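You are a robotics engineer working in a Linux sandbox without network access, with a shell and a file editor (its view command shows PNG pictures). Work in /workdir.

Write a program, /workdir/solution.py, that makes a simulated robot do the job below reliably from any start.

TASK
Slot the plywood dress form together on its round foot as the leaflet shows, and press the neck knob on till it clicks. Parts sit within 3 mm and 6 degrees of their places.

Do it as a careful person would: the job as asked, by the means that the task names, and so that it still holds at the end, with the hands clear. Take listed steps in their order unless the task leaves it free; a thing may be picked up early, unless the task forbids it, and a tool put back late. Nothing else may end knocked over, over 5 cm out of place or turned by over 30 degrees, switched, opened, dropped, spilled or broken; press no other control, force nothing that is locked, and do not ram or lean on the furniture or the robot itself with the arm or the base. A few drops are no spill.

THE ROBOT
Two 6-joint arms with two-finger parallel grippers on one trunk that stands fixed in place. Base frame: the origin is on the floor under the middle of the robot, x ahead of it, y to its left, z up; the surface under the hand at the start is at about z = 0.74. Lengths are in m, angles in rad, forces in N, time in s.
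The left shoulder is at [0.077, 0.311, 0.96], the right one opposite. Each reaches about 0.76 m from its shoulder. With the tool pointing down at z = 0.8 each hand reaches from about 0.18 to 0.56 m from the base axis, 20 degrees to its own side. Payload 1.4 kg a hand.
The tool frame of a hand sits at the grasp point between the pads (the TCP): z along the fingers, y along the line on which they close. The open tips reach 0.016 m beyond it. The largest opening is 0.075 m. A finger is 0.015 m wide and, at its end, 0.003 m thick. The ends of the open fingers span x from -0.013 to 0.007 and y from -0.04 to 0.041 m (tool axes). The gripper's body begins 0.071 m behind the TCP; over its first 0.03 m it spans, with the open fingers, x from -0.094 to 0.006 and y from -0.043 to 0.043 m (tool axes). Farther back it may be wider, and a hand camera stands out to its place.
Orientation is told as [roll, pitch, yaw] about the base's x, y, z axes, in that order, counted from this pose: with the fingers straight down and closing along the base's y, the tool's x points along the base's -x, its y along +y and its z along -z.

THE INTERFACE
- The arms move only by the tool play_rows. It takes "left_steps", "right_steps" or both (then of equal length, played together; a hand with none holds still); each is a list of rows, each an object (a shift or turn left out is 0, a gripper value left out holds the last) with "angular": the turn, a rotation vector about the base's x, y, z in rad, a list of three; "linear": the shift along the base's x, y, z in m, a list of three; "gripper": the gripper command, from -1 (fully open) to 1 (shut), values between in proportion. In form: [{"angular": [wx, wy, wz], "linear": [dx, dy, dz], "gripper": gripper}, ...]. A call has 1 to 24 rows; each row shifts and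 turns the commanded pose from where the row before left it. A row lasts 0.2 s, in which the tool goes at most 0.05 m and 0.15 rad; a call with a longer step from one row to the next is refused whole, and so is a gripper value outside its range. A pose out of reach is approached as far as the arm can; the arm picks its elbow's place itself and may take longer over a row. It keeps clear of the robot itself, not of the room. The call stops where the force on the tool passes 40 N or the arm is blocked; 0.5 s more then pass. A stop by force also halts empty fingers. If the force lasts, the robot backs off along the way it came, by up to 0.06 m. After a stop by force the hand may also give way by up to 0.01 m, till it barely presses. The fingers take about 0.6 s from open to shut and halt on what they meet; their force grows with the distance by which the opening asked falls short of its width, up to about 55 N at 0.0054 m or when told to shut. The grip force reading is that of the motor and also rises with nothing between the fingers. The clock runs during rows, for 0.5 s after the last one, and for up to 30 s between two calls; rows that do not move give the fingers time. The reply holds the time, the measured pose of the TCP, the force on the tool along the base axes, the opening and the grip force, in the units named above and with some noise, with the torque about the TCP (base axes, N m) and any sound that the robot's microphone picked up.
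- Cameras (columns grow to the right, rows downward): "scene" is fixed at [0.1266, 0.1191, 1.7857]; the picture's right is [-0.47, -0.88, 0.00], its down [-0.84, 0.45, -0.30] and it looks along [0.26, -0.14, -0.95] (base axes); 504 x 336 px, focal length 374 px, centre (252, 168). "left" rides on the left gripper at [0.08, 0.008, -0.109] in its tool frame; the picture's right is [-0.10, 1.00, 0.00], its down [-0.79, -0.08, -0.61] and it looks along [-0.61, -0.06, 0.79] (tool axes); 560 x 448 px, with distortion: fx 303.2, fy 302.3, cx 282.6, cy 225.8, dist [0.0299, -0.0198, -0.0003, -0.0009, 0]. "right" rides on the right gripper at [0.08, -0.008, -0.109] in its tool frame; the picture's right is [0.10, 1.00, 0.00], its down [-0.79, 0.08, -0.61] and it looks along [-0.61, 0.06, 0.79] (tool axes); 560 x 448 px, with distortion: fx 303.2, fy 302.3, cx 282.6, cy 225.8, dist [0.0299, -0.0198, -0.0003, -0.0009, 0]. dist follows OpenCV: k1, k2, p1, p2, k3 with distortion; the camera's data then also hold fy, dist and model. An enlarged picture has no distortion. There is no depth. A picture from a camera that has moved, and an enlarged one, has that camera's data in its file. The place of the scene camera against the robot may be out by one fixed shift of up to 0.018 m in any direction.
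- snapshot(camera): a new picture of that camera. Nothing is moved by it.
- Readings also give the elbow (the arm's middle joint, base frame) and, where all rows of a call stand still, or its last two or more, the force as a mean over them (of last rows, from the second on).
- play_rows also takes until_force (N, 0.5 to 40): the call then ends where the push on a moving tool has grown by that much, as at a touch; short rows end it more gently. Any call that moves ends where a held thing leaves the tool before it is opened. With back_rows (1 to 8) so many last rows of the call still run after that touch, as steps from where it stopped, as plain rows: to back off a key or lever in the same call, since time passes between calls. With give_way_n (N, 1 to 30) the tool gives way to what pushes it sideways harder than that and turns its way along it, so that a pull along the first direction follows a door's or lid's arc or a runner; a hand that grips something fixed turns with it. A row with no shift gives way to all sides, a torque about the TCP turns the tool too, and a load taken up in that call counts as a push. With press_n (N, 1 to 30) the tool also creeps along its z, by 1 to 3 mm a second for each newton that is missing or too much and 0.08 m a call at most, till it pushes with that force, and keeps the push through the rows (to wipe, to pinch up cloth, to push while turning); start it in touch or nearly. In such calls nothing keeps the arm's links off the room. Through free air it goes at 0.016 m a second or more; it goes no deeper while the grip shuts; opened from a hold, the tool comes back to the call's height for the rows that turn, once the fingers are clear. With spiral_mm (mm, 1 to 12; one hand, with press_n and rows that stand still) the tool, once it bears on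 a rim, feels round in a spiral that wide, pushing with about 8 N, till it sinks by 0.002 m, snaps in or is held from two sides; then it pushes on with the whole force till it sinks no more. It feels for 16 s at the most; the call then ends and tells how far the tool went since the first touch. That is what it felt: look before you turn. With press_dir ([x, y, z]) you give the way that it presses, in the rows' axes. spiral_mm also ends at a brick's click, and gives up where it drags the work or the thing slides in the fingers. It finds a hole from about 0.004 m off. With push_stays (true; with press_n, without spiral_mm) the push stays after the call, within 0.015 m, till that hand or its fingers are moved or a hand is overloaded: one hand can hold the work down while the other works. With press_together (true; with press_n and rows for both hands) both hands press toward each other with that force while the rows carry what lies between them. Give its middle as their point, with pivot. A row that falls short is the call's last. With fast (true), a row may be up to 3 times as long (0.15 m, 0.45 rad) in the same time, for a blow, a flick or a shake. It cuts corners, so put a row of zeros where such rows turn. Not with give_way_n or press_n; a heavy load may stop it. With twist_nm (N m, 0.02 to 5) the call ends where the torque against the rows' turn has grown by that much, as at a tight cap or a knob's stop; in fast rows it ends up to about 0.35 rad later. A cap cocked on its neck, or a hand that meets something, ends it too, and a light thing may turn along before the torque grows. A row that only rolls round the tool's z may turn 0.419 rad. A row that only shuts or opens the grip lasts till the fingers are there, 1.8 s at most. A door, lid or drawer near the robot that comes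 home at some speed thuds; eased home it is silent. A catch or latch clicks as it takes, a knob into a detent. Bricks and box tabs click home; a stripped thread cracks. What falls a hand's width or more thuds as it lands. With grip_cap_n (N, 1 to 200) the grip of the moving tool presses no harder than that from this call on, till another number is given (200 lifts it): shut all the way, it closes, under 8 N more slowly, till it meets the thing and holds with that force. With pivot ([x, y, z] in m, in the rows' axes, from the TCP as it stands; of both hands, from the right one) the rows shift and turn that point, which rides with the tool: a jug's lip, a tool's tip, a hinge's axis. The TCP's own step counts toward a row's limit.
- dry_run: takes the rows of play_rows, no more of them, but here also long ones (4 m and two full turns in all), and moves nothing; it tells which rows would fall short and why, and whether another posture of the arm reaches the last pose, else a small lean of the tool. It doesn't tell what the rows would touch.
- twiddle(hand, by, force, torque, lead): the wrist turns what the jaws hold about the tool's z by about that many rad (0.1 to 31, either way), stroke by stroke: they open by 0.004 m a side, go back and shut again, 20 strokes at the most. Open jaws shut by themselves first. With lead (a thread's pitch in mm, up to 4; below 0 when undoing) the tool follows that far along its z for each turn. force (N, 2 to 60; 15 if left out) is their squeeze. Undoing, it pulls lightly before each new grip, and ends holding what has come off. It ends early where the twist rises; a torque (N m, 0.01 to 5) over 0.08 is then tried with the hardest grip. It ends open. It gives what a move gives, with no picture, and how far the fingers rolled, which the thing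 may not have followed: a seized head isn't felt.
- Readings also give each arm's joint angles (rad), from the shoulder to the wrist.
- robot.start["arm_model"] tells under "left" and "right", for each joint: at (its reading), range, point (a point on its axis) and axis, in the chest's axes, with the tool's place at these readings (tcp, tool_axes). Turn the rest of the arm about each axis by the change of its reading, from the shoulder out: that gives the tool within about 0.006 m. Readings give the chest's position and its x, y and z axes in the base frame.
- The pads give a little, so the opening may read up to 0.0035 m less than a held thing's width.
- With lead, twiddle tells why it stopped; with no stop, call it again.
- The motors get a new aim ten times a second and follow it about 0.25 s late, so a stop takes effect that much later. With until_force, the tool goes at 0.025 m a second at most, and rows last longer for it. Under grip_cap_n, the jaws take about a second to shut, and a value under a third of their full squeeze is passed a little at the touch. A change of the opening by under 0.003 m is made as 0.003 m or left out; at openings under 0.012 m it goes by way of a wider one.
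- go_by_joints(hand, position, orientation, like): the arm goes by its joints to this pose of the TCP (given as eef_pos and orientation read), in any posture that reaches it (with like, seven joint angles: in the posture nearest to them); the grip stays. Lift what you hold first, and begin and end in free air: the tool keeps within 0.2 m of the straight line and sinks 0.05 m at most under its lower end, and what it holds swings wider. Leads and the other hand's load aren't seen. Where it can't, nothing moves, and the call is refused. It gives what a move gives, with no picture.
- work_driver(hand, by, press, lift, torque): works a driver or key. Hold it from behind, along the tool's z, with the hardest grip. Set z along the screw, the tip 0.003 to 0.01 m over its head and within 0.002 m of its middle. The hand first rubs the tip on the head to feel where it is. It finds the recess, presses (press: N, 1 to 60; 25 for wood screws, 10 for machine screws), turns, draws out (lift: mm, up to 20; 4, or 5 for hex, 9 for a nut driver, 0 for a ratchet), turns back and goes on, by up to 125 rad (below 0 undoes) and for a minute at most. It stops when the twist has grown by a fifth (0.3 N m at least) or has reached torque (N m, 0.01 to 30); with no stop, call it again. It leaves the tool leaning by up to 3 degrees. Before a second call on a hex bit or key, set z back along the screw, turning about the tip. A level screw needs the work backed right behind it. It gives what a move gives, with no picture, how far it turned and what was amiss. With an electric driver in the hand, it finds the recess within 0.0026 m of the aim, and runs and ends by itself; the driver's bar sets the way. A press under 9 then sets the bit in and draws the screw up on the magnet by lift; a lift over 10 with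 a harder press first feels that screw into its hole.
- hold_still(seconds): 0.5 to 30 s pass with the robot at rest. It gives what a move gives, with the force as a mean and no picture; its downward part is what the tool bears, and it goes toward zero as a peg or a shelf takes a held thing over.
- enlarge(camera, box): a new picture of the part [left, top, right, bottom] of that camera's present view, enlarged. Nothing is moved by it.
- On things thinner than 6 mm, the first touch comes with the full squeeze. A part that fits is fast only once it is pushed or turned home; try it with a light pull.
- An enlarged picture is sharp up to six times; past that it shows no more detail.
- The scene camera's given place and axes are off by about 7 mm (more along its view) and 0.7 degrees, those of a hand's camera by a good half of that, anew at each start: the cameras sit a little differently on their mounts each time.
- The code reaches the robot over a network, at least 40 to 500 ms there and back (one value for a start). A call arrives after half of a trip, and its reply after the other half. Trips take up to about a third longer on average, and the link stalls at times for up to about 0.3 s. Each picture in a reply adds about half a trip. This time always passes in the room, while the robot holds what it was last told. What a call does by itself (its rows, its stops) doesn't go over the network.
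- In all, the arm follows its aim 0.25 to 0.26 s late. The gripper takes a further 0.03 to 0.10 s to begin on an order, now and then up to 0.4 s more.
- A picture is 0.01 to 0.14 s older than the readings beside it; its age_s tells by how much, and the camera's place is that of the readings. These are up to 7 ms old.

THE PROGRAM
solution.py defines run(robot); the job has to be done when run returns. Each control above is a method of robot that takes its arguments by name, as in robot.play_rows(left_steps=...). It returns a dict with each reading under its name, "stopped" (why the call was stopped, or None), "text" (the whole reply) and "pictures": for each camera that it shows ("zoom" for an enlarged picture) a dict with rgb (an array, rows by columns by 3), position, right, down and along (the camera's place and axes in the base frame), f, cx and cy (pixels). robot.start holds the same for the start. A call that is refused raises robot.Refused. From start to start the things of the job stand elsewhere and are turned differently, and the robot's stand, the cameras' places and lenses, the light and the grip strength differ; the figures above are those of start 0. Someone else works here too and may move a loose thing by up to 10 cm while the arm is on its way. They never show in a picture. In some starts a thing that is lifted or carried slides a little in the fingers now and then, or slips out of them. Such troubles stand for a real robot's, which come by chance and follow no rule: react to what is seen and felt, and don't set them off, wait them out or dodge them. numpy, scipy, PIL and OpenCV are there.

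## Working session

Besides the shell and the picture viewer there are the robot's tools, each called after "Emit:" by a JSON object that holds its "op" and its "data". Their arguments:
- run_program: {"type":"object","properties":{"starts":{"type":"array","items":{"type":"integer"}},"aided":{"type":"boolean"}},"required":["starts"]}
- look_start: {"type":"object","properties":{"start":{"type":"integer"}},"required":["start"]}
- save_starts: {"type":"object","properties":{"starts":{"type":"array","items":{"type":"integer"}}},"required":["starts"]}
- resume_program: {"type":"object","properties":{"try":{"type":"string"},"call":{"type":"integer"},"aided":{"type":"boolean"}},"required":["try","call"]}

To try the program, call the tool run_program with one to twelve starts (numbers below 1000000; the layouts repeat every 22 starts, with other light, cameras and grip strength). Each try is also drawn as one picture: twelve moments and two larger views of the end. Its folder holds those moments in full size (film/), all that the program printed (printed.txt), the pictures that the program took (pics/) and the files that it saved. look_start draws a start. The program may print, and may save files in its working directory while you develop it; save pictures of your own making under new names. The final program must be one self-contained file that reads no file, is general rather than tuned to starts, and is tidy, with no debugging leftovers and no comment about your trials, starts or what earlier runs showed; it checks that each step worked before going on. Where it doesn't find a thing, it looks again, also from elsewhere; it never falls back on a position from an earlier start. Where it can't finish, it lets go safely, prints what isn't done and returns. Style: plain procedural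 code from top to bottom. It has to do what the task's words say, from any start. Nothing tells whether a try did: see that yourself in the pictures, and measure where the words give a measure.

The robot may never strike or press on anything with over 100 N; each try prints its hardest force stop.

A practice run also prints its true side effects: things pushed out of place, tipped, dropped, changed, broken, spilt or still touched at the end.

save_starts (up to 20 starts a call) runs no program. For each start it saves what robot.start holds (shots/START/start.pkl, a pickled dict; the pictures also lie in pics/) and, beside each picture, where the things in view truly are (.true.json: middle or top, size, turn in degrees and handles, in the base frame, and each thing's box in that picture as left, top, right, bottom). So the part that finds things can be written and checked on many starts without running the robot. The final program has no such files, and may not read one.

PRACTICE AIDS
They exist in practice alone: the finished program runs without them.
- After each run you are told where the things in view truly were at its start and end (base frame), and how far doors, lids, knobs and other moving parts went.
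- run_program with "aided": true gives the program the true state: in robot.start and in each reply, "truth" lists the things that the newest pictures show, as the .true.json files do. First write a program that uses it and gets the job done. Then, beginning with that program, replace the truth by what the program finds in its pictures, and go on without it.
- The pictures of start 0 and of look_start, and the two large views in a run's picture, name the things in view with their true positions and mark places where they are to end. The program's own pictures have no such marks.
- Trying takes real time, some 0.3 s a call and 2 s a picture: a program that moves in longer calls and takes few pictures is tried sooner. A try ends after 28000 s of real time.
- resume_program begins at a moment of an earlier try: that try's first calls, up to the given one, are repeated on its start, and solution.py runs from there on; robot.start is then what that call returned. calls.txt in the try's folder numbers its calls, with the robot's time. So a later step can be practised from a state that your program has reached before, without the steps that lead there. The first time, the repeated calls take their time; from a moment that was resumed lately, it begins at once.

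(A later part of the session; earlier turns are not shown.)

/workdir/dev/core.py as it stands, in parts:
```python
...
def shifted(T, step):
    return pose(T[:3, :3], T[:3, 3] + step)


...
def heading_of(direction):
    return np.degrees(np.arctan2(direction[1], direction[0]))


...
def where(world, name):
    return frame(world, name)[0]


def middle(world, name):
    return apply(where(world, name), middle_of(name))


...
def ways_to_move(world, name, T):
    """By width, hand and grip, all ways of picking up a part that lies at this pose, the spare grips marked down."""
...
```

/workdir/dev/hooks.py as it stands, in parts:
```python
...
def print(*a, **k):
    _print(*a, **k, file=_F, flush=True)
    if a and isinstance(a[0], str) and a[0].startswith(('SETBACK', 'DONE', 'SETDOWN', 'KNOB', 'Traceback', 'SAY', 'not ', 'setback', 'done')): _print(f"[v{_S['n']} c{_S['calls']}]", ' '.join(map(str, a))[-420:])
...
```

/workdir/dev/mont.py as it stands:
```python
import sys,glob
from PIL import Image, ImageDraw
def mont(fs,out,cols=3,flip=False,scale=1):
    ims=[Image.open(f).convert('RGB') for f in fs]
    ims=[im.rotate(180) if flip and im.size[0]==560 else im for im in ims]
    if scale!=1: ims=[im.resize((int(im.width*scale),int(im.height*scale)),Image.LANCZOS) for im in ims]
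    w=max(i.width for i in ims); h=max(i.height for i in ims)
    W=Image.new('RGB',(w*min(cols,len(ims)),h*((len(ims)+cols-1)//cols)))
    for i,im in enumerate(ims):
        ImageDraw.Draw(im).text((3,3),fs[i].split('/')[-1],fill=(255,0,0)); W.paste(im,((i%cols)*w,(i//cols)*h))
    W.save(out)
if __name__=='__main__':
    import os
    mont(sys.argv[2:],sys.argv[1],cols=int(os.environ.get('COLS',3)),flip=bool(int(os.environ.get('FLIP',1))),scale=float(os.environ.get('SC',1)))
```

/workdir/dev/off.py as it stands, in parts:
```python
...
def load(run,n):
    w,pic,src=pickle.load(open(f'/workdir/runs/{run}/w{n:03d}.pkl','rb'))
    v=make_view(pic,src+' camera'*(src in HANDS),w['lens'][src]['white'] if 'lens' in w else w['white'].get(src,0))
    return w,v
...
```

```bash
cd /workdir; grep -l "no way to take the knob" runs/*/printed.txt | while read f; do s=$(echo $f | sed 's/.*start\([0-9]*\).*/\1/'); echo $f layout $((s%22)); done; echo; grep -l "tall skirt would not" runs/*/printed.txt; ls runs/055_start92021/pics | wc -l; grep -n "" runs/055_start92021/calls.txt | sed -n 100,260p | awk '{printf "%s %s %s | ", $1,$2,$4}'
```

```text
runs/023_start11/printed.txt layout 11
runs/054_start92009/printed.txt layout 5
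runs/055_start92012/printed.txt layout 8

runs/012_start0/printed.txt
runs/019_start0/printed.txt
runs/046_start90006/printed.txt
runs/047_start90022/printed.txt
runs/050_start81005/printed.txt
runs/051_start91011/printed.txt
runs/055_start92021/printed.txt
462
100:100 175.0 dry_run | 101:101 180.4 play_rows | 102:102 182.4 play_rows | 103:103 184.2 play_rows | 104:104 184.3 dry_run | 105:105 189.7 play_rows | 106:106 191.9 play_rows | 107:107 191.9 enlarge | 108:108 193.7 play_rows | 109:109 193.7 enlarge | 110:110 195.1 play_rows | 111:111 195.2 enlarge | 112:112 197.2 play_rows | 113:113 199.0 play_rows | 114:114 200.7 play_rows | 115:115 202.5 play_rows | 116:116 204.0 play_rows | 117:117 205.8 play_rows | 118:118 206.5 play_rows | 119:119 207.5 play_rows | 120:120 209.3 play_rows | 121:121 209.3 enlarge | 122:122 209.7 dry_run | 123:123 215.1 play_rows | 124:124 217.7 play_rows | 125:125 218.8 play_rows | 126:126 218.9 dry_run | 127:127 223.3 play_rows | 128:128 223.4 enlarge | 129:129 225.1 play_rows | 130:130 225.2 enlarge | 131:131 226.8 play_rows | 132:132 226.8 enlarge | 133:133 228.8 play_rows | 134:134 230.7 play_rows | 135:135 232.5 play_rows | 136:136 232.6 enlarge | 137:137 233.0 dry_run | 138:138 238.4 play_rows | 139:139 239.6 play_rows | 140:140 239.8 dry_run | 141:141 245.2 play_rows | 142:142 247.1 play_rows | 143:143 247.2 enlarge | 144:144 247.6 enlarge | 145:145 249.6 play_rows | 146:146 251.1 play_rows | 147:147 252.9 play_rows | 148:148 252.9 enlarge | 149:149 253.4 enlarge | 150:150 255.4 play_rows | 151:151 257.1 play_rows | 152:152 258.7 play_rows | 153:153 260.5 play_rows | 154:154 260.6 enlarge | 155:155 260.9 enlarge | 156:156 262.6 play_rows | 157:157 262.6 enlarge | 158:158 263.1 enlarge | 159:159 264.9 play_rows | 160:160 264.9 enlarge |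 161:161 265.4 enlarge | 162:162 267.3 play_rows | 163:163 269.1 play_rows | 164:164 270.7 play_rows | 165:165 270.7 enlarge | 166:166 271.1 enlarge | 167:167 273.0 play_rows | 168:168 273.1 enlarge | 169:169 273.5 enlarge | 170:170 275.6 play_rows | 171:171 277.3 play_rows | 172:172 277.4 enlarge | 173:173 277.8 enlarge | 174:174 279.7 play_rows | 175:175 279.7 enlarge | 176:176 280.2 enlarge | 177:177 281.3 play_rows | 178:178 281.3 enlarge | 179:179 281.8 enlarge | 180:180 283.4 play_rows | 181:181 283.5 enlarge | 182:182 284.0 enlarge | 183:183 285.2 play_rows | 184:184 286.0 play_rows | 185:185 286.1 enlarge | 186:186 286.5 enlarge | 187:187 288.2 play_rows | 188:188 288.2 enlarge | 189:189 288.6 enlarge | 190:190 290.2 play_rows | 191:191 290.2 enlarge | 192:192 290.7 enlarge | 193:193 292.2 play_rows | 194:194 293.1 play_rows | 195:195 293.1 enlarge | 196:196 293.6 enlarge | 197:197 295.7 play_rows | 198:198 297.2 play_rows | 199:199 299.0 play_rows | 200:200 299.1 enlarge | 201:201 299.5 enlarge | 202:202 301.2 play_rows | 203:203 301.3 enlarge | 204:204 301.7 enlarge | 205:205 303.2 play_rows | 206:206 303.2 enlarge | 207:207 303.7 enlarge | 208:208 305.1 play_rows | 209:209 306.0 play_rows | 210:210 306.1 enlarge | 211:211 306.6 enlarge | 212:212 308.9 play_rows | 213:213 310.4 play_rows | 214:214 312.2 play_rows | 215:215 314.0 play_rows | 216:216 314.0 enlarge | 217:217 314.5 enlarge | 218:218 316.2 play_rows | 219:219 316.3 enlarge | 220:220 316.7 enlarge | 221:221 318.0 play_rows | 222:222 318.8 play_rows | 223:223 322.4 play_rows | 224:224 322.4 enlarge | 225:225 323.5 play_rows | 226:226 323.6 dry_run | 227:227 325.6 play_rows | 228:228 325.6 enlarge | 229:229 326.2 dry_run | 230:230 331.5 play_rows | 231:231 333.3 play_rows | 232:232 333.4 dry_run | 233:233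 334.2 play_rows | 234:234 334.4 dry_run | 235:235 339.7 play_rows | 236:236 341.7 play_rows | 237:237 341.8 enlarge | 238:238 342.4 enlarge | 239:239 344.2 play_rows | 240:240 345.8 play_rows | 241:241 345.8 enlarge | 242:242 346.3 enlarge | 243:243 348.1 play_rows | 244:244 348.2 enlarge | 245:245 348.6 enlarge | 246:246 350.7 play_rows | 247:247 352.4 play_rows | 248:248 354.2 play_rows | 249:249 356.0 play_rows | 250:250 356.0 enlarge | 251:251 356.5 enlarge | 252:252 358.3 play_rows | 253:253 358.4 enlarge | 254:254 358.9 enlarge | 255:255 359.9 play_rows | 256:256 360.0 enlarge | 257:257 360.4 enlarge | 258:258 362.7 play_rows | 259:259 362.7 enlarge | 260:260 363.2 enlarge | 
```

View /workdir/runs/055_start92021/film.png

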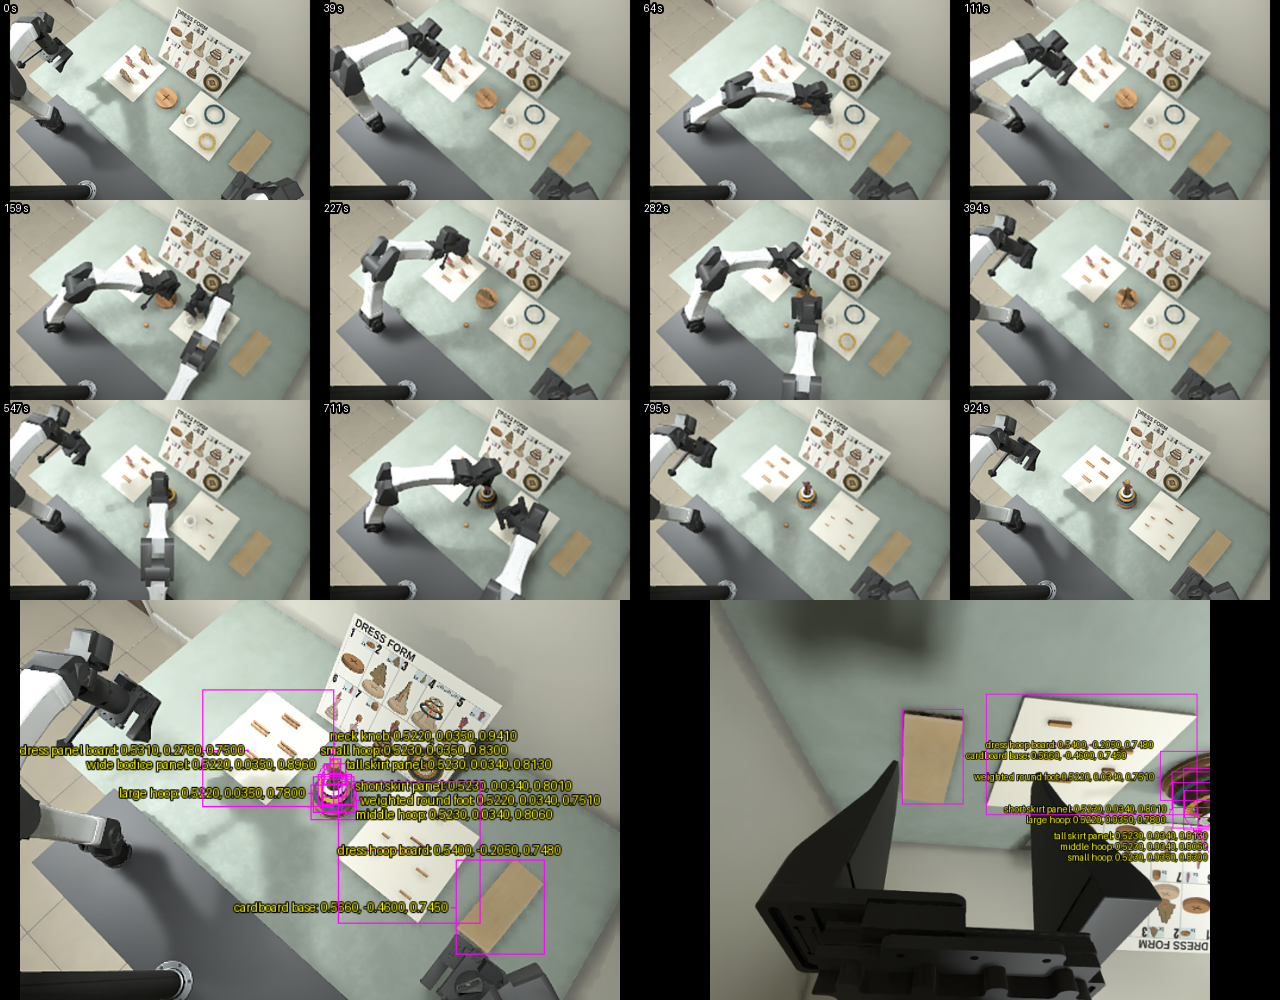

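```bash
cd /workdir/dev; cat off.py; cat hooks.py | head -120; ls ../runs | awk -F_start '{l=$2%22; if (l==5||l==8) print $0, l}' | tail -12
```

```text
# offline helpers
import pickle,sys,time,types,os,glob
sys.path.insert(0,'/workdir/dev'); import core as S
from core import *
np.set_printoptions(precision=2, suppress=True, linewidth=200)
def load(run,n):
    w,pic,src=pickle.load(open(f'/workdir/runs/{run}/w{n:03d}.pkl','rb'))
    v=make_view(pic,src+' camera'*(src in HANDS),w['lens'][src]['white'] if 'lens' in w else w['white'].get(src,0))
    return w,v
def draw(v,items,scale=2,flip=True,crop=None):
    im=cv2.resize(v['rgb'],None,fx=scale,fy=scale,interpolation=cv2.INTER_CUBIC)
    for pts,col in items:
        for u,vv in (project(v,pts)+0.5)*scale-0.5: cv2.circle(im,(int(u*16),int(vv*16)),12,col,-1,cv2.LINE_AA,4)
    if crop is not None:
        c=(project(v,crop)*scale); a=np.maximum(c.min(0).astype(int)-30,0); b=c.max(0).astype(int)+30
        im=im[a[1]:b[1],a[0]:b[0]]
    return im[::-1,::-1] if flip else im
def save(path,*ims):
    h=max(i.shape[0] for i in ims)
    cv2.imwrite(path,np.hstack([np.pad(i,((0,h-i.shape[0]),(0,0),(0,0))) for i in ims])[:,:,::-1])
def edge_score(v,name,T,racked,others,sel=None):
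    """mean closeness of model edges to picture edges after a pose fit"""
    E=visible(v,name,T,racked,others)[0]
    if len(E)<20: return 0,T
    cov=about(np.eye(4),middle_of(name),(2,2,2,3,3,3))
    seen,_,sup=fit_edges(v,E,T,np.zeros(6),cov)
    P=apply(seen,E[:,:3]); fin=max(0.8,0.22*MM*v['f']/P[:,2].mean())
    off,sure=edge_offsets(v,project(v,P),edge_normals(seen,E)[0],fin)
    return np.mean(sure*np.exp(-0.5*(off/fin/0.7)**2)),seen
def refit(name,make,p,steps,cases,rounds=3):
    p=dict(p)
    def sc(q,upd=False):
        SHAPES[name]=make(**q); r=[edge_score(c[0],name,*c[1:]) for c in cases]
        if upd:
            for c,x in zip(cases,r): c[1]=x[1]
        return np.mean([x[0] for x in r])
    best=sc(p,True); print('start',best)
    for it in range(rounds):
        for k,s in steps.items():
            s=s/2**it
            for d in (s,-s):
                moved=False
                while True:
                    q={**p,k:p[k]+d}; x=sc(q)
                    if x<=best: break
                    p,best,moved=q,x,True
                if moved: break
        best=sc(p,True); print(round(best,3),{k:round(x,2) for k,x in p.items()})
    return p


# ================= dev hooks =================
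import pickle as _pk, time as _time, copy as _copy, os as _os, traceback as _tb
np.set_printoptions(precision=2, suppress=True, linewidth=200)
_S = dict(n=0, view=None, im=None, t0=_time.time(), truth=None, calls=0)
_LOG = []; _print = print; _F = open('log.txt', 'w')
def print(*a, **k):
    _print(*a, **k, file=_F, flush=True)
    if a and isinstance(a[0], str) and a[0].startswith(('SETBACK', 'DONE', 'SETDOWN', 'KNOB', 'Traceback', 'SAY', 'not ', 'setback', 'done')): _print(f"[v{_S['n']} c{_S['calls']}]", ' '.join(map(str, a))[-420:])
_TRUE = {'weighted round foot': 'foot', 'short skirt panel': 'short skirt', 'tall skirt panel': 'tall skirt', 'wide bodice panel': 'wide bodice', 'narrow bodice panel': 'narrow bodice', 'large hoop': 'large hoop', 'middle hoop': 'middle hoop', 'small hoop': 'small hoop', 'neck knob': 'knob'}
def _state(world):
    return _copy.deepcopy({k: ({a: b for a, b in v.items() if a not in ('pictures', 'truth', 'arm_model')} if k == 'reply' else v) for k, v in world.items() if k != 'robot'})
def _flush():
    if _S['im'] is not None:
        im = _S['im'][::-1, ::-1] if _S['view']['camera'] != 'scene' else _S['im']
        im = np.ascontiguousarray(im[:, :, ::-1]); cv2.putText(im, str(_S['n']), (3, 22), 0, 0.8, (0, 0, 255), 2)
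        cv2.imwrite(f"v{_S['n']:03d}.jpg", im, [cv2.IMWRITE_JPEG_QUALITY, 90])
_make_view, _take_view, _measure, _observe, _find_in, _play = make_view, take_view, measure, observe, find_in, play
def make_view(picture, camera, white):
    _S['pic'] = picture
    return _make_view(picture, camera, white)
def take_view(world, source, points):
    view = _take_view(world, source, points); _flush()
    _S['n'] += 1; _S['calls'] += 1; _S['view'] = view; _S['im'] = view['rgb'].copy()
    _pk.dump((dict(_state(world), truth=_S['truth']), _S['pic'], source), open(f"w{_S['n']:03d}.pkl", 'wb'))
    print(f"-- view {_S['n']} {source} f={view['f']:.0f} call {_S['calls']} t={_time.time() - _S['t0']:.0f}")
    return view
def measure(view, name, T, covariance, racked, others):
    m = _measure(view, name, T, covariance, racked, others); _S['m'] = m; _S.setdefault('ms', []).append((round(float(m['support']), 2), round(float(m['colour']), 2), round(float(m['share']), 2)))
    return m
def _draw(world, view, name, T, colour):
    if _S['im'] is None: return
    E = visible(view, name, T, name in world['racked'], screens(world, view['camera'], name))[0]
    for u, v in project(view, apply(T, E[:, :3])): cv2.circle(_S['im'], (int(u * 16), int(v * 16)), 6, colour, -1, cv2.LINE_AA, 4)
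_take_in = take_in
def take_in(world, camera, name, match):
    _S['m'] = match; return _take_in(world, camera, name, match)
def observe(world, view, name, doubts=(0.7, 3)):
    _S['ms'] = []; T0 = relative(world, view['camera'], name)[0]; ok = _observe(world, view, name, doubts); m = _S['m']
    if 'pose' in m:
        e = to_twist(inverse(T0) @ m['pose']); _draw(world, view, name, m['pose'], (0, 0, 255) if ok else (255, 0, 0))
        print(f"   {'saw ' if ok else 'MISS'} {name} n{len(_S['ms'])} sup {m['support']:.2f} col {m['colour']:.2f} share {m['share']:.2f} off", np.degrees(e[:3]), e[3:] * 1000)
    return ok
def find_in(world, view, name, *a):
    _S['ms'] = []; t = _time.time(); ok = _find_in(world, view, name, *a)
    if ok: _draw(world, view, name, relative(world, view['camera'], name)[0], (0, 255, 0))
    if ok or _S['ms']: print(f"   {'FOUND' if ok else 'no'} {name}", _S['ms'], f'{_time.time() - t:.1f}s', *([middle(world, name) * 1000, round(np.degrees(np.arccos(where(world, name)[2, 2])))] if ok else []))
    return ok
_arms_meet = arms_meet
def arms_meet(world, hand, way, sweep):
    r = _arms_meet(world, hand, way, sweep); _S['calls'] += 1
    if 'short' in _S['dry']: print('   DRY', hand, r, _S['dry'][:300].replace('\n', ' | '))
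    return r
def play(world, hand, rows, **options):
    r = _play(world, hand, rows, **options); _S['calls'] += (len(rows) + 23) // 24
    s = sum(np.array(x.get('linear', [0, 0, 0.])) for x in rows) * 1000
    print(f"   play {hand} {len(rows)} rows", s, rows[-1].get('gripper', ''), 'at', np.array(r[hand + '_eef_pos']) * 1000, 'F', r[hand + '_contact_force'], 'open', r[hand + '_opening'], f'lag {lag(world, hand):.0f}', r['stopped'] or '', r.get('heard') or '', [l for l in r['text'].split('\n') if 'reach' in l or 'left the' in l] or '')
    if (r['stopped'] or 'out of reach' in r['text']) and 'held thing' not in str(r['stopped']): print('SAY', r['stopped'], [l[:90] for l in r['text'].split('\n') if 'reach' in l])
    return r
def _report(world):
    for t in world['robot'].start.get('truth', []):
        n = _TRUE.get(t['name'])
        if n in things(world): print('  start truth', n, (middle(world, n) - t['centre']) * 1000, t['tilt'])
    for h in HANDS: print(h, 'joints', np.degrees(world['x'][SLOTS[h + ' joints']]), 'cam', world['x'][SLOTS[h + ' camera']][3:] * 1000, 'base', np.degrees(world['x'][SLOTS[h + ' base']][:3]), world['x'][SLOTS[h + ' base']][3:] * 1000)
_new_world, _run = new_world, run
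class _Proxy:
    def __init__(self, robot): self._r = robot
    def __getattr__(self, k):
        f = getattr(self._r, k)
        if k == 'dry_run':
            def d(**kw):
                r = f(**kw); _S['dry'] = r['text']; return r
            return d
        if k not in ('enlarge', 'snapshot'): return f
        def g(**kw):
            r = f(**kw); _S['truth'] = {_TRUE.get(t['name']): t for t in r.get('truth', [])}; return r
        return g
_watch = watch
def watch(world, hand, name):
    ok = _watch(world, hand, name); t = _S['truth']; base = SEATS[name][0]
    print('LOWER', name, ok, 'h %.1f aside %.2f angle %.2f' % misfit(world, name)[1:], f'lag {lag(world, hand):.1f}')
    if t and name in t and base in t:
        d = np.array(t[name]['centre']) - t[base]['centre']; R = where(world, name)[:3, :3]
        print('   TRUE-ERR (part axes)', (middle(world, name) - middle(world, base) - d) @ R * 1000, 'true rel', d @ R * 1000, 'tilts', t[name]['tilt'], t[base]['tilt'])
    return ok
_pick, _let_go, _turn_form, _lower0 = pick, let_go, turn_form, lower
def pick(world, hand, name, tool, width):
    G = inverse(where(world, name)) @ tool
    print('PLAN', name, hand, 'width', width, 'grip pitch', round(np.degrees(np.arccos(np.clip(-G[2, 2], -1, 1)))), 'heading', round(heading_of(tool[:3, 1]) - 90), 'tool tilt', round(np.degrees(np.arccos(-tool[2, 2]))), 'part tilt', round(np.degrees(np.arccos(np.clip(where(world, name)[2, 2], -1, 1)))))
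    return _pick(world, hand, name, tool, width)
_best_push = best_push
def best_push(world, name):
    r = _best_push(world, name); print('SAY PUSH', name, middle(world, name), r[0], r[2]); return r
def let_go(world, hand, name, parent, lift):
    if not parent: print('SETDOWN', name, middle(world, name), round(askew(name, where(world, name)[:3, :3])))
    return _let_go(world, hand, name, parent, lift)
def turn_form(world):
    a = world['turned']; _turn_form(world)
    if a != world['turned']: print('SAY turned', world['turned'])
def _resume(robot, run, n=None):
    world = _pk.load(open(f'/workdir/runs/{run}/' + (f'w{n:03d}.pkl' if n else 'wend.pkl'), 'rb'))
    world = world[0] if n else world
    world['robot'] = _Proxy(robot); _S['world'] = world; _S['n'] = 500
    world.setdefault('stands', {}); world.setdefault('misses', []); world.setdefault('width', 0); world.setdefault('goes', 0)
    if 'lens' not in world:
        world['lens'] = {s: dict(f=374. if s == 'scene' else 303.2, centre=np.array((252., 168) if s == 'scene' else (282.6, 225.8)), size=np.array((504, 336) if s == 'scene' else (560, 448)), white=world['white'][s]) for s in world['white']}
    return world
def new_world(robot):
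    _S['world'] = _new_world(_Proxy(robot)); return _S['world']
def run(robot):
    try: (_test if '_test' in globals() else _run)(robot)
    except Exception: print(_tb.format_exc())
    finally: _flush(); _pk.dump(_state(_S['world']), open('wend.pkl', 'wb')); _print('views', _S['n'], 'calls', _S['calls'], 'real', round(_time.time() - _S['t0']), 'sim', _S['world']['reply']['time_s'])
036_start80019 5
043_start80019 5
046_start90007 5
046_start90010 8
048_start80019 5
049_start80019 5
050_start81009 5
051_start91000 8
052_start82002 8
053_start82002 8
054_start92009 5
055_start92012 8
```

```bash
cd /workdir/dev; for r in 046_start90007 046_start90010 053_start82002; do echo $r; grep -n "FOUND knob\|PLAN\|SETDOWN\|setback" ../runs/$r/log.txt | head -5 | cut -c1-260; grep -n -B40 -m1 "PLAN" ../runs/$r/log.txt | grep -- "-- view" | tail -3; done
```

```text
046_start90007
046_start90010
053_start82002
35:   FOUND knob [(0.93, 0.97, 1.0), (0.48, 0.96, 1.0), (0.49, 0.94, 1.0), (0.41, 1.0, 1.0), (0.88, 0.98, 1.0), (0.8, 0.95, 1.0), (0.83, 0.95, 1.0), (0.54, 0.95, 1.0), (0.9, 0.98, 1.0), (0.56, 0.96, 1.0), (0.38, 1.0, 1.0), (0.3, 1.0, 1.0)] 2.0s [ 567.07 -302.9
52:PLAN short skirt left width 58 grip pitch 40 heading -1 tool tilt 40 part tilt 0
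148:PLAN tall skirt left width 26 grip pitch 50 heading -1 tool tilt 50 part tilt 0
274:PLAN large hoop right width 12 grip pitch 40 heading 3 tool tilt 40 part tilt 0
401:PLAN middle hoop right width 12 grip pitch 50 heading 3 tool tilt 50 part tilt 0
34--- view 7 right f=1363 call 20 t=43
38--- view 8 left f=481 call 25 t=53
45--- view 9 scene f=1112 call 26 t=55grep: ../runs/046_start90007/log.txt: No such file or directory
grep: ../runs/046_start90007/log.txt: No such file or directory
grep: ../runs/046_start90010/log.txt: No such file or directory
grep: ../runs/046_start90010/log.txt: No such file or directory
```

```bash
cd /workdir/dev; ls ../runs/055_start92012/pics | head -60 | tr '\n' ' '; head -70 ../runs/055_start92012/calls.txt | awk '{printf "%s %s %s | ", $1,$2,$4}'
```

```text
000_left.json 000_left.png 000_right.json 000_right.png 000_scene.json 000_scene.png 010_zoom.json 010_zoom.png 011_zoom.json 011_zoom.png 015_zoom.json 015_zoom.png 022_zoom.json 022_zoom.png 028_zoom.json 028_zoom.png 029_zoom.json 029_zoom.png 039_zoom.json 039_zoom.png 042_zoom.json 042_zoom.png 052_zoom.json 052_zoom.png 061_zoom.json 061_zoom.png 062_zoom.json 062_zoom.png 063_zoom.json 063_zoom.png 064_zoom.json 064_zoom.png 068_zoom.json 068_zoom.png 069_zoom.json 069_zoom.png 070_zoom.json 070_zoom.png 074_zoom.json 074_zoom.png 075_zoom.json 075_zoom.png 076_zoom.json 076_zoom.png 077_zoom.json 077_zoom.png 081_zoom.json 081_zoom.png 082_zoom.json 082_zoom.png 083_zoom.json 083_zoom.png 087_zoom.json 087_zoom.png 088_zoom.json 088_zoom.png 089_zoom.json 089_zoom.png 090_zoom.json 090_zoom.png 1 0.6 dry_run | 2 3.0 play_rows | 3 3.0 dry_run | 4 5.4 play_rows | 5 5.5 dry_run | 6 10.9 play_rows | 7 12.7 play_rows | 8 12.8 enlarge | 9 14.5 enlarge | 10 16.2 dry_run | 11 19.8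 play_rows | 12 19.8 enlarge | 13 21.6 dry_run | 14 25.4 play_rows | 15 25.5 dry_run | 16 30.3 play_rows | 17 30.4 enlarge | 18 31.4 dry_run | 19 36.0 play_rows | 20 36.1 dry_run | 21 40.3 play_rows | 22 40.4 enlarge | 23 41.3 enlarge | 24 42.1 dry_run | 25 46.3 play_rows | 26 50.1 play_rows | 27 50.9 play_rows | 28 51.0 dry_run | 29 55.6 play_rows | 30 55.7 enlarge | 31 56.0 dry_run | 32 60.6 play_rows | 33 60.7 enlarge | 34 61.0 dry_run | 35 66.4 play_rows | 36 68.0 play_rows | 37 68.2 dry_run | 38 73.6 play_rows | 39 75.1 play_rows | 40 75.2 enlarge | 41 75.6 dry_run | 42 81.0 play_rows | 43 82.5 play_rows | 44 82.7 dry_run | 45 88.1 play_rows | 46 90.7 play_rows | 47 90.8 enlarge | 48 91.8 enlarge | 49 92.3 enlarge | 50 92.8 enlarge | 51 93.5 dry_run | 52 96.9 play_rows | 53 97.0 enlarge | 54 97.9 enlarge | 55 98.5 enlarge | 56 99.2 dry_run | 57 102.6 play_rows | 58 102.7 enlarge | 59 103.5 enlarge | 60 104.0 enlarge | 61 104.4 enlarge | 62 105.1 dry_run | 63 108.1 play_rows | 64 108.2 enlarge | 65 109.0 enlarge | 66 109.7 enlarge | 67 110.4 dry_run | 68 113.6 play_rows | 69 113.7 enlarge | 70 114.6 enlarge | 
```

```bash
cd /workdir/dev; cat > /tmp/k.py <<'E'
from off import *
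w,v=load('053_start82002',10)
print('knob',middle(w,'knob'),np.degrees(np.arccos(where(w,'knob')[2,2])),heading_of(where(w,'knob')[:3,2]))
for side in (0.62,5):
    S.SIDE=side
    for d in ((0,0,0),(-0.013,-0.003,0),(-0.013,-0.003,0.002),(-0.013,-0.003,-0.002)):
        T=shifted(where(w,'knob'),np.array(d))
        ways=ways_to_move(w,'knob',T)
        print(side,d,len(ways),sorted([(round(m,2),k[1],k[2][0]) for k,(m,_) in ways.items()])[-4:])
E
PYTHONPATH=$PYTHONPATH:/workdir/dev python3 /tmp/k.py; cd ../runs/055_start92012/pics; FLIP=0 COLS=4 SC=0.6 python3 /workdir/dev/mont.py /tmp/m.png 022_zoom.png 028_zoom.png 029_zoom.png 039_zoom.png 042_zoom.png 052_zoom.png 061_zoom.png 062_zoom.png
```

```text
knob [ 0.56 -0.31  0.76] 0.8017111959313058 -18.327316005773383
0.62 (0, 0, 0) 19 [(np.float64(0.84), 'right', 20), (np.float64(0.85), 'right', 15), (np.float64(0.86), 'right', -5), (np.float64(0.86), 'right', 0)]
0.62 (-0.013, -0.003, 0) 19 [(np.float64(0.86), 'right', 5), (np.float64(0.86), 'right', 10), (np.float64(0.86), 'right', 15), (np.float64(0.88), 'right', 0)]
0.62 (-0.013, -0.003, 0.002) 19 [(np.float64(0.93), 'right', -5), (np.float64(0.93), 'right', 25), (np.float64(0.94), 'right', 15), (np.float64(0.94), 'right', 20)]
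0.62 (-0.013, -0.003, -0.002) 18 [(np.float64(0.69), 'right', -5), (np.float64(0.69), 'right', 5), (np.float64(0.71), 'right', 10), (np.float64(0.74), 'right', 0)]
5 (0, 0, 0) 19 [(np.float64(0.84), 'right', 20), (np.float64(0.85), 'right', 15), (np.float64(0.86), 'right', -5), (np.float64(0.86), 'right', 0)]
5 (-0.013, -0.003, 0) 19 [(np.float64(0.86), 'right', 5), (np.float64(0.86), 'right', 10), (np.float64(0.86), 'right', 15), (np.float64(0.88), 'right', 0)]
5 (-0.013, -0.003, 0.002) 19 [(np.float64(0.93), 'right', -5), (np.float64(0.93), 'right', 25), (np.float64(0.94), 'right', 15), (np.float64(0.94), 'right', 20)]
5 (-0.013, -0.003, -0.002) 18 [(np.float64(0.69), 'right', -5), (np.float64(0.69), 'right', 5), (np.float64(0.71), 'right', 10), (np.float64(0.74), 'right', 0)]
```

View /tmp/m.png

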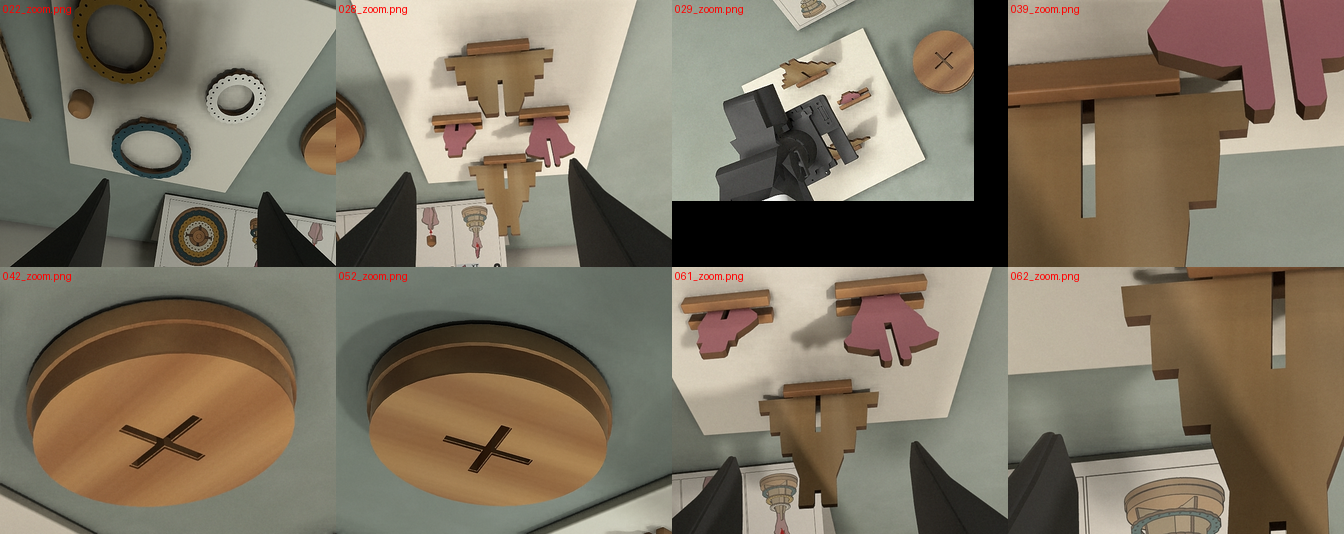

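```bash
cd /workdir/runs; ls 054_start92009/pics/*.png | head -20 | xargs -n1 basename | tr '\n' ' '; ls 054_start92001/pics/*.png | head -20 | xargs -n1 basename | tr '\n' ' '; FLIP=0 COLS=4 SC=0.6 python3 /workdir/dev/mont.py /tmp/m.png 055_start92012/pics/{010,011,015,022}_zoom.png $(ls 054_start92009/pics/*zoom.png | head -12)
```

```text
000_left.png 000_right.png 000_scene.png 010_zoom.png 011_zoom.png 013_zoom.png 014_zoom.png 018_zoom.png 025_zoom.png 031_zoom.png 032_zoom.png 042_zoom.png 050_zoom.png 059_zoom.png 063_zoom.png 064_zoom.png 067_zoom.png 068_zoom.png 070_zoom.png 071_zoom.png 000_left.png 000_right.png 000_scene.png 011_zoom.png 012_zoom.png 013_zoom.png 014_zoom.png 018_zoom.png 019_zoom.png 021_zoom.png 022_zoom.png 028_zoom.png 029_zoom.png 031_zoom.png 032_zoom.png 036_zoom.png 043_zoom.png 044_zoom.png 048_zoom.png 056_zoom.png 
```

View /tmp/m.png

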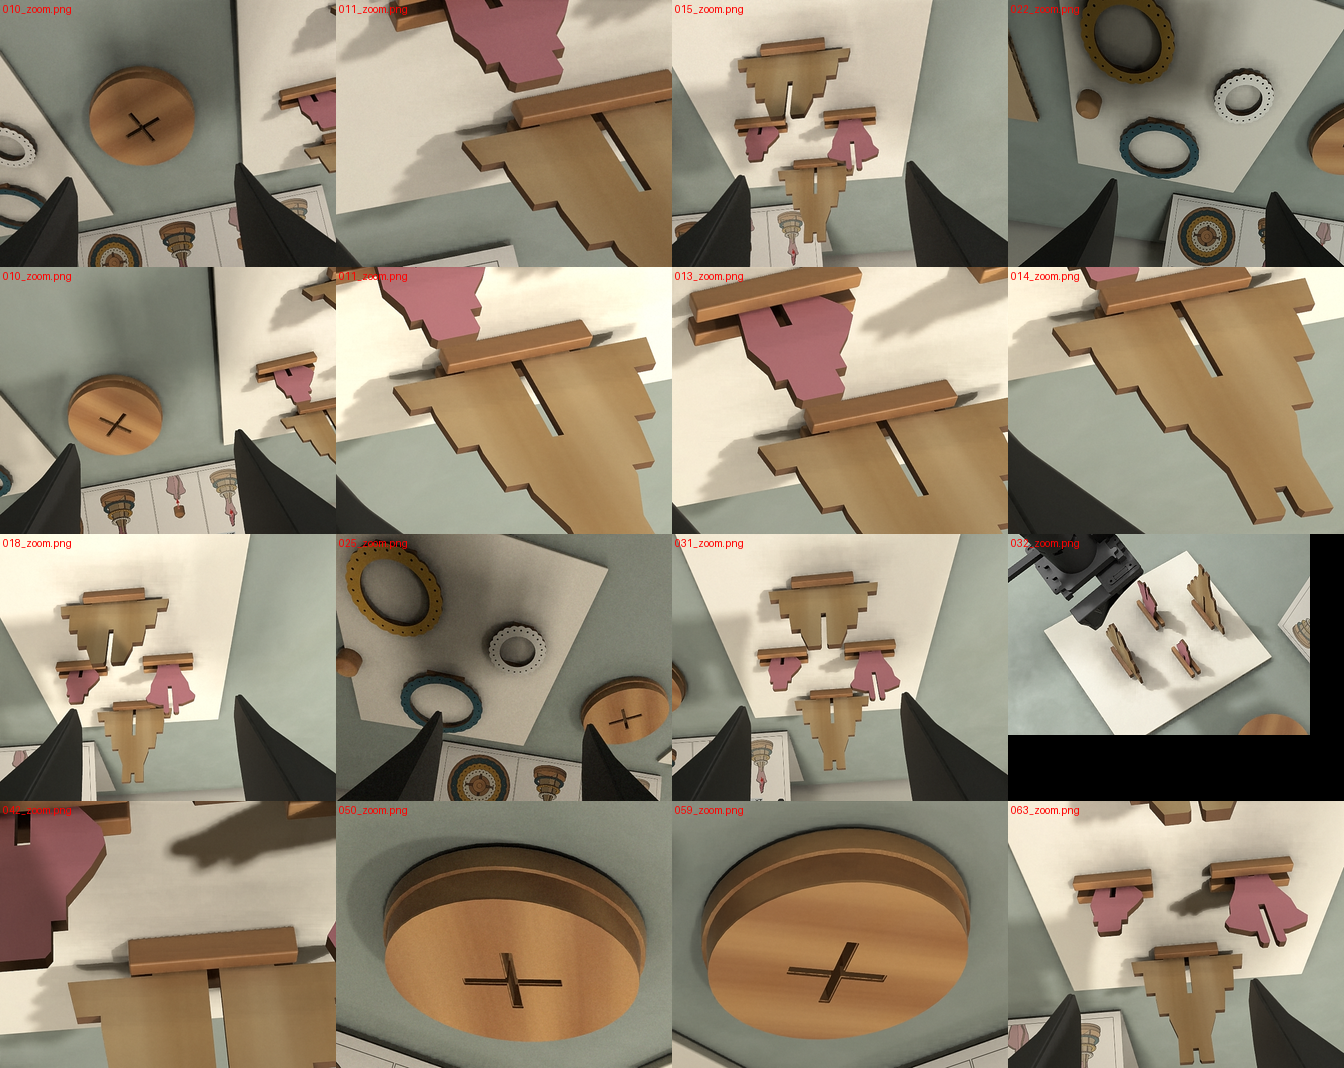

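```bash
cd /workdir/dev; diff src_050/e_vision.py src/e_vision.py; sed -n '/^def fit_edges/,$p' src/e_vision.py
```

```text
208a209,220
> def edge_on_noise(edges, T):
>     """The further noise of a panel that is seen edge-on: its far edges are easily taken for its near ones."""
>     eye = inverse(T)[:3, 3]
>     near = ((eye - edges[:, :3]) * edges[:, 9:12]).sum(1) > 0
>     centre = np.average(edges[:, :3], axis=0, weights=near + 1e-6)
>     ray = unit(eye - centre)
>     axis = np.radians(2.5) * np.cross(Y, ray)
>     swing = np.r_[axis, np.cross(centre, axis)]
>     noise = np.outer(swing, swing) + about(np.eye(4), centre, (0.3, 0, 1, 0, 0.2, 0))
>     return noise * np.clip(2 - abs(ray[1]) / 0.06, 0, 1) ** 2
> 
> 
221c233,236
<     noise = noise + variances((0.4, 0.4, 0.3, 1.5, 1.5, 1.5)) * (name in BOARDS)
---
>     if name in PANELS:
>         noise = noise + edge_on_noise(edges, seen)
>     elif name in BOARDS:
>         noise = noise + variances((0.4, 0.4, 0.3, 1.5, 1.5, 1.5))
def fit_edges(view, edges, T, twist, covariance):
    """Settle the edges on the picture's: the pose, its covariance and the share of edges borne out."""
    prior = np.linalg.inv(covariance + 1e-12 * np.eye(6))
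    finest = max(0.8, 0.22 * MM * view['f'] / apply(T, edges[:, :3].mean(0))[2])
    for blur in finest * np.array([2.5, 2, 1.5, 1.2, 1, 1, 1]):
        seen = T @ from_twist(twist)
        points, normals = apply(seen, edges[:, :3]), edge_normals(seen, edges)[0]
        slopes = np.c_[normals, -(normals * points[:, :2]).sum(1) / points[:, 2]] * view['f'] / points[:, 2:]
        slopes = slopes @ seen[:3, :3]
        H = np.c_[np.cross(edges[:, :3], slopes), slopes]
        offsets, sure = edge_offsets(view, project(view, points), normals, blur)
        weighed = H.T * sure / (1.5 * finest) ** 2
        twist = twist + np.linalg.solve(weighed @ H + prior, weighed @ offsets - prior @ twist)
    centre = edges[:, :3].mean(0)
    depth = np.r_[0, 0, 0, inverse(seen)[:3, 3] - centre] * 0.2 * MM / np.linalg.norm(edges[:, :3].std(0))
    bias = np.outer(depth, depth) + about(np.eye(4), centre, (0.2, 0.2, 0.2, 0.1, 0.1, 0.1))
    return T @ from_twist(twist), np.linalg.inv(weighed @ H + prior / 25) + bias, np.mean(sure > 0.5)


def edge_on_noise(edges, T):
    """The further noise of a panel that is seen edge-on: its far edges are easily taken for its near ones."""
    eye = inverse(T)[:3, 3]
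    near = ((eye - edges[:, :3]) * edges[:, 9:12]).sum(1) > 0
    centre = np.average(edges[:, :3], axis=0, weights=near + 1e-6)
    ray = unit(eye - centre)
    axis = np.radians(2.5) * np.cross(Y, ray)
    swing = np.r_[axis, np.cross(centre, axis)]
    noise = np.outer(swing, swing) + about(np.eye(4), centre, (0.3, 0, 1, 0, 0.2, 0))
    return noise * np.clip(2 - abs(ray[1]) / 0.06, 0, 1) ** 2


def measure(view, name, T, covariance, racked, others):
    """Match a thing in a view near this pose: how much of it shows, and how well its edges and colour are borne out."""
    edges = visible(view, name, T, racked, others)[0]
    if len(edges) < 25:
        return dict(support=0, colour=0, share=0)
    twist = best_twist(view, edges, T, covariance)
    edges, skin, share = visible(view, name, T @ from_twist(twist), racked, others)
    if len(edges) < 25:
        return dict(support=0, colour=0, share=0)
    seen, noise, support = fit_edges(view, edges, T, twist, covariance)
    hues = look_up(likeness(view, SHAPES[name]['colour']), project(view, apply(seen, skin[:, :3])))
    colour = (hues.sum() + 3) / (len(hues) + 3)
    if name in PANELS:
        noise = noise + edge_on_noise(edges, seen)
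    elif name in BOARDS:
        noise = noise + variances((0.4, 0.4, 0.3, 1.5, 1.5, 1.5))
    return dict(pose=seen, noise=noise, share=share, skin=len(skin), colour=colour,
                support=support / (0.87 if name in HOOPS else 1))


def take_in(world, camera, name, match):
    """Take in a match unless it is too surprising; only a plain one may show that the thing has stirred."""
    Q, (T, D) = unrest(world, name), relative(world, camera, name)
    for hand in set(HANDS) & {world['parent'][camera]} - {world['parent'][name]}:
        Q[SLOTS[hand], SLOTS[hand]] += variances(WOBBLE) / 2
    surprise = to_twist(inverse(T) @ match['pose'])
    held = world['parent'][name] in HANDS
    plain = match['share'] > 0.4 and match['support'] > 0.7 and (held or match['colour'] > 0.2)
    for stir in (0.07, 0.3, 1, 3, 10)[:5 if plain else 2]:
        P = world['P'] + stir ** 2 * Q
        if surprise @ np.linalg.solve(D @ P @ D.T + match['noise'], surprise) < 16:
            world['P'] = P
            absorb(world, camera, name, match['pose'], match['noise'])
            return True
    return False


def elsewhere(view, name, one, other):
    """Whether two matches show a thing at different places in the picture."""
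    a, b = (project(view, apply(match['pose'], SHAPES[name]['edges'][:, :3])) for match in (one, other))
    return np.linalg.norm(a - b, axis=1).mean() > 4


def observe(world, view, name, doubts=(0.7, 3)):
    """Measure a known thing in a view, searching ever wider, and take it in; true if it was seen."""
    camera, Q, matches = view['camera'], unrest(world, name), []
    (T, D), others = relative(world, camera, name), screens(world, camera, name)
    for doubt in doubts:
        match = measure(view, name, T, D @ (world['P'] + doubt ** 2 * Q) @ D.T, name in world['racked'], others)
        if match['support'] > 0.62 and all(elsewhere(view, name, match, nearer) for nearer in matches):
            matches.append(match)
        if match['support'] > 0.84 or not match['share']:
            break
    return any(take_in(world, camera, name, match) for match in sorted(matches, key=lambda match: -match['support']))


def calibrate_camera(world, hand, picture):
    """Find where the camera sits on its hand from the outline of the open fingers."""
    view, edges = make_view(picture, hand + ' camera', 0), finger_edges(WIDEST)
    T, D = relative(world, view['camera'], hand)
    covariance = D @ world['P'] @ D.T
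    seen, noise, support = fit_edges(view, edges, T, best_twist(view, edges, T, 2 * covariance), covariance)
    if support > 0.6:
        absorb(world, view['camera'], hand, seen, noise)
    return support > 0.6


def star(spot, radius):
    return spot + radius * np.r_[np.eye(3), -np.eye(3)]


def take_view(world, source, points):
    """A picture from the scene camera or a hand's, enlarged so that these points fill it."""
    lens, camera = world['lens'][source], source + ' camera' * (source in HANDS)
    size = lens['size']
    pixels = np.clip(project(lens, apply(inverse(where(world, camera)), points)), 0, size)
    span = size * np.clip((np.ptp(pixels, axis=0) / size).max(), 1 / 4.5, 1)
    corner = np.clip((pixels.min(0) + pixels.max(0) - span) / 2, 0, size - span)
    if span[0] > 0.9 * size[0]:
        picture = world['robot'].snapshot(camera=source)['pictures'][source]
    else:
        box = np.r_[corner, corner + span].tolist()
        picture = world['robot'].enlarge(camera=source, box=box)['pictures']['zoom']
    return make_view(picture, camera, lens['white'])


def look(world, hand, names, also=(), above=0):
    """Take one picture of what these things show above a height; returns those seen in it."""
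    points = np.concatenate([apply(where(world, name), thinned(SHAPES[name]['edges'], 40)[:, :3]) for name in names])
    points[:, 2] = np.maximum(points[:, 2], above)
    D = relative(world, hand + ' camera', names[0])[1]
    border = 0.009 + 2.5 * np.sqrt(np.trace((D @ world['P'] @ D.T)[3:, 3:]) / 3)
    view = take_view(world, hand, np.concatenate([star(point, border) for point in points]))
    seen = {name for name in names if observe(world, view, name, (0.7, 3, 9))}
    return seen | {name for name in also if name in things(world) and name not in names and observe(world, view, name)}
```

```bash
cd /workdir/runs; FLIP=0 COLS=5 SC=0.48 python3 /workdir/dev/mont.py /tmp/m.png $(ls 054_start92001/pics/*zoom.png | head -25); head -75 054_start92001/calls.txt | awk '{printf "%s %s %s | ", $1,$2,$4}'
```

```text
1 0.6 dry_run | 2 6.0 play_rows | 3 7.2 play_rows | 4 7.3 dry_run | 5 9.7 play_rows | 6 9.8 dry_run | 7 15.2 play_rows | 8 17.0 play_rows | 9 17.1 enlarge | 10 19.1 enlarge | 11 19.9 enlarge | 12 20.9 enlarge | 13 22.1 dry_run | 14 25.6 play_rows | 15 25.7 enlarge | 16 28.2 enlarge | 17 29.2 enlarge | 18 29.8 enlarge | 19 30.7 dry_run | 20 34.5 play_rows | 21 34.6 dry_run | 22 39.4 play_rows | 23 39.5 enlarge | 24 41.1 enlarge | 25 41.9 enlarge | 26 42.5 enlarge | 27 43.1 dry_run | 28 46.3 play_rows | 29 46.4 enlarge | 30 47.2 dry_run | 31 50.4 play_rows | 32 50.6 dry_run | 33 56.0 play_rows | 34 58.5 play_rows | 35 58.6 enlarge | 36 60.2 enlarge | 37 61.2 dry_run | 38 65.8 play_rows | 39 65.9 enlarge | 40 67.1 dry_run | 41 70.9 play_rows | 42 71.1 dry_run | 43 76.5 play_rows | 44 77.2 play_rows | 45 77.3 enlarge | 46 78.2 dry_run | 47 83.6 play_rows | 48 88.1 play_rows | 49 88.3 dry_run | 50 92.7 play_rows | 51 92.8 enlarge | 52 95.2 play_rows | 53 95.3 enlarge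 | 54 97.0 play_rows | 55 97.1 enlarge | 56 98.5 play_rows | 57 98.6 enlarge | 58 100.6 play_rows | 59 102.1 play_rows | 60 103.9 play_rows | 61 104.0 enlarge | 62 104.5 dry_run | 63 109.9 play_rows | 64 112.4 play_rows | 65 112.9 dry_run | 66 117.9 play_rows | 67 118.0 enlarge | 68 118.4 enlarge | 69 120.3 play_rows | 70 122.1 play_rows | 71 123.9 play_rows | 72 125.7 play_rows | 73 127.5 play_rows | 74 129.2 play_rows | 75 129.3 enlarge | 
```

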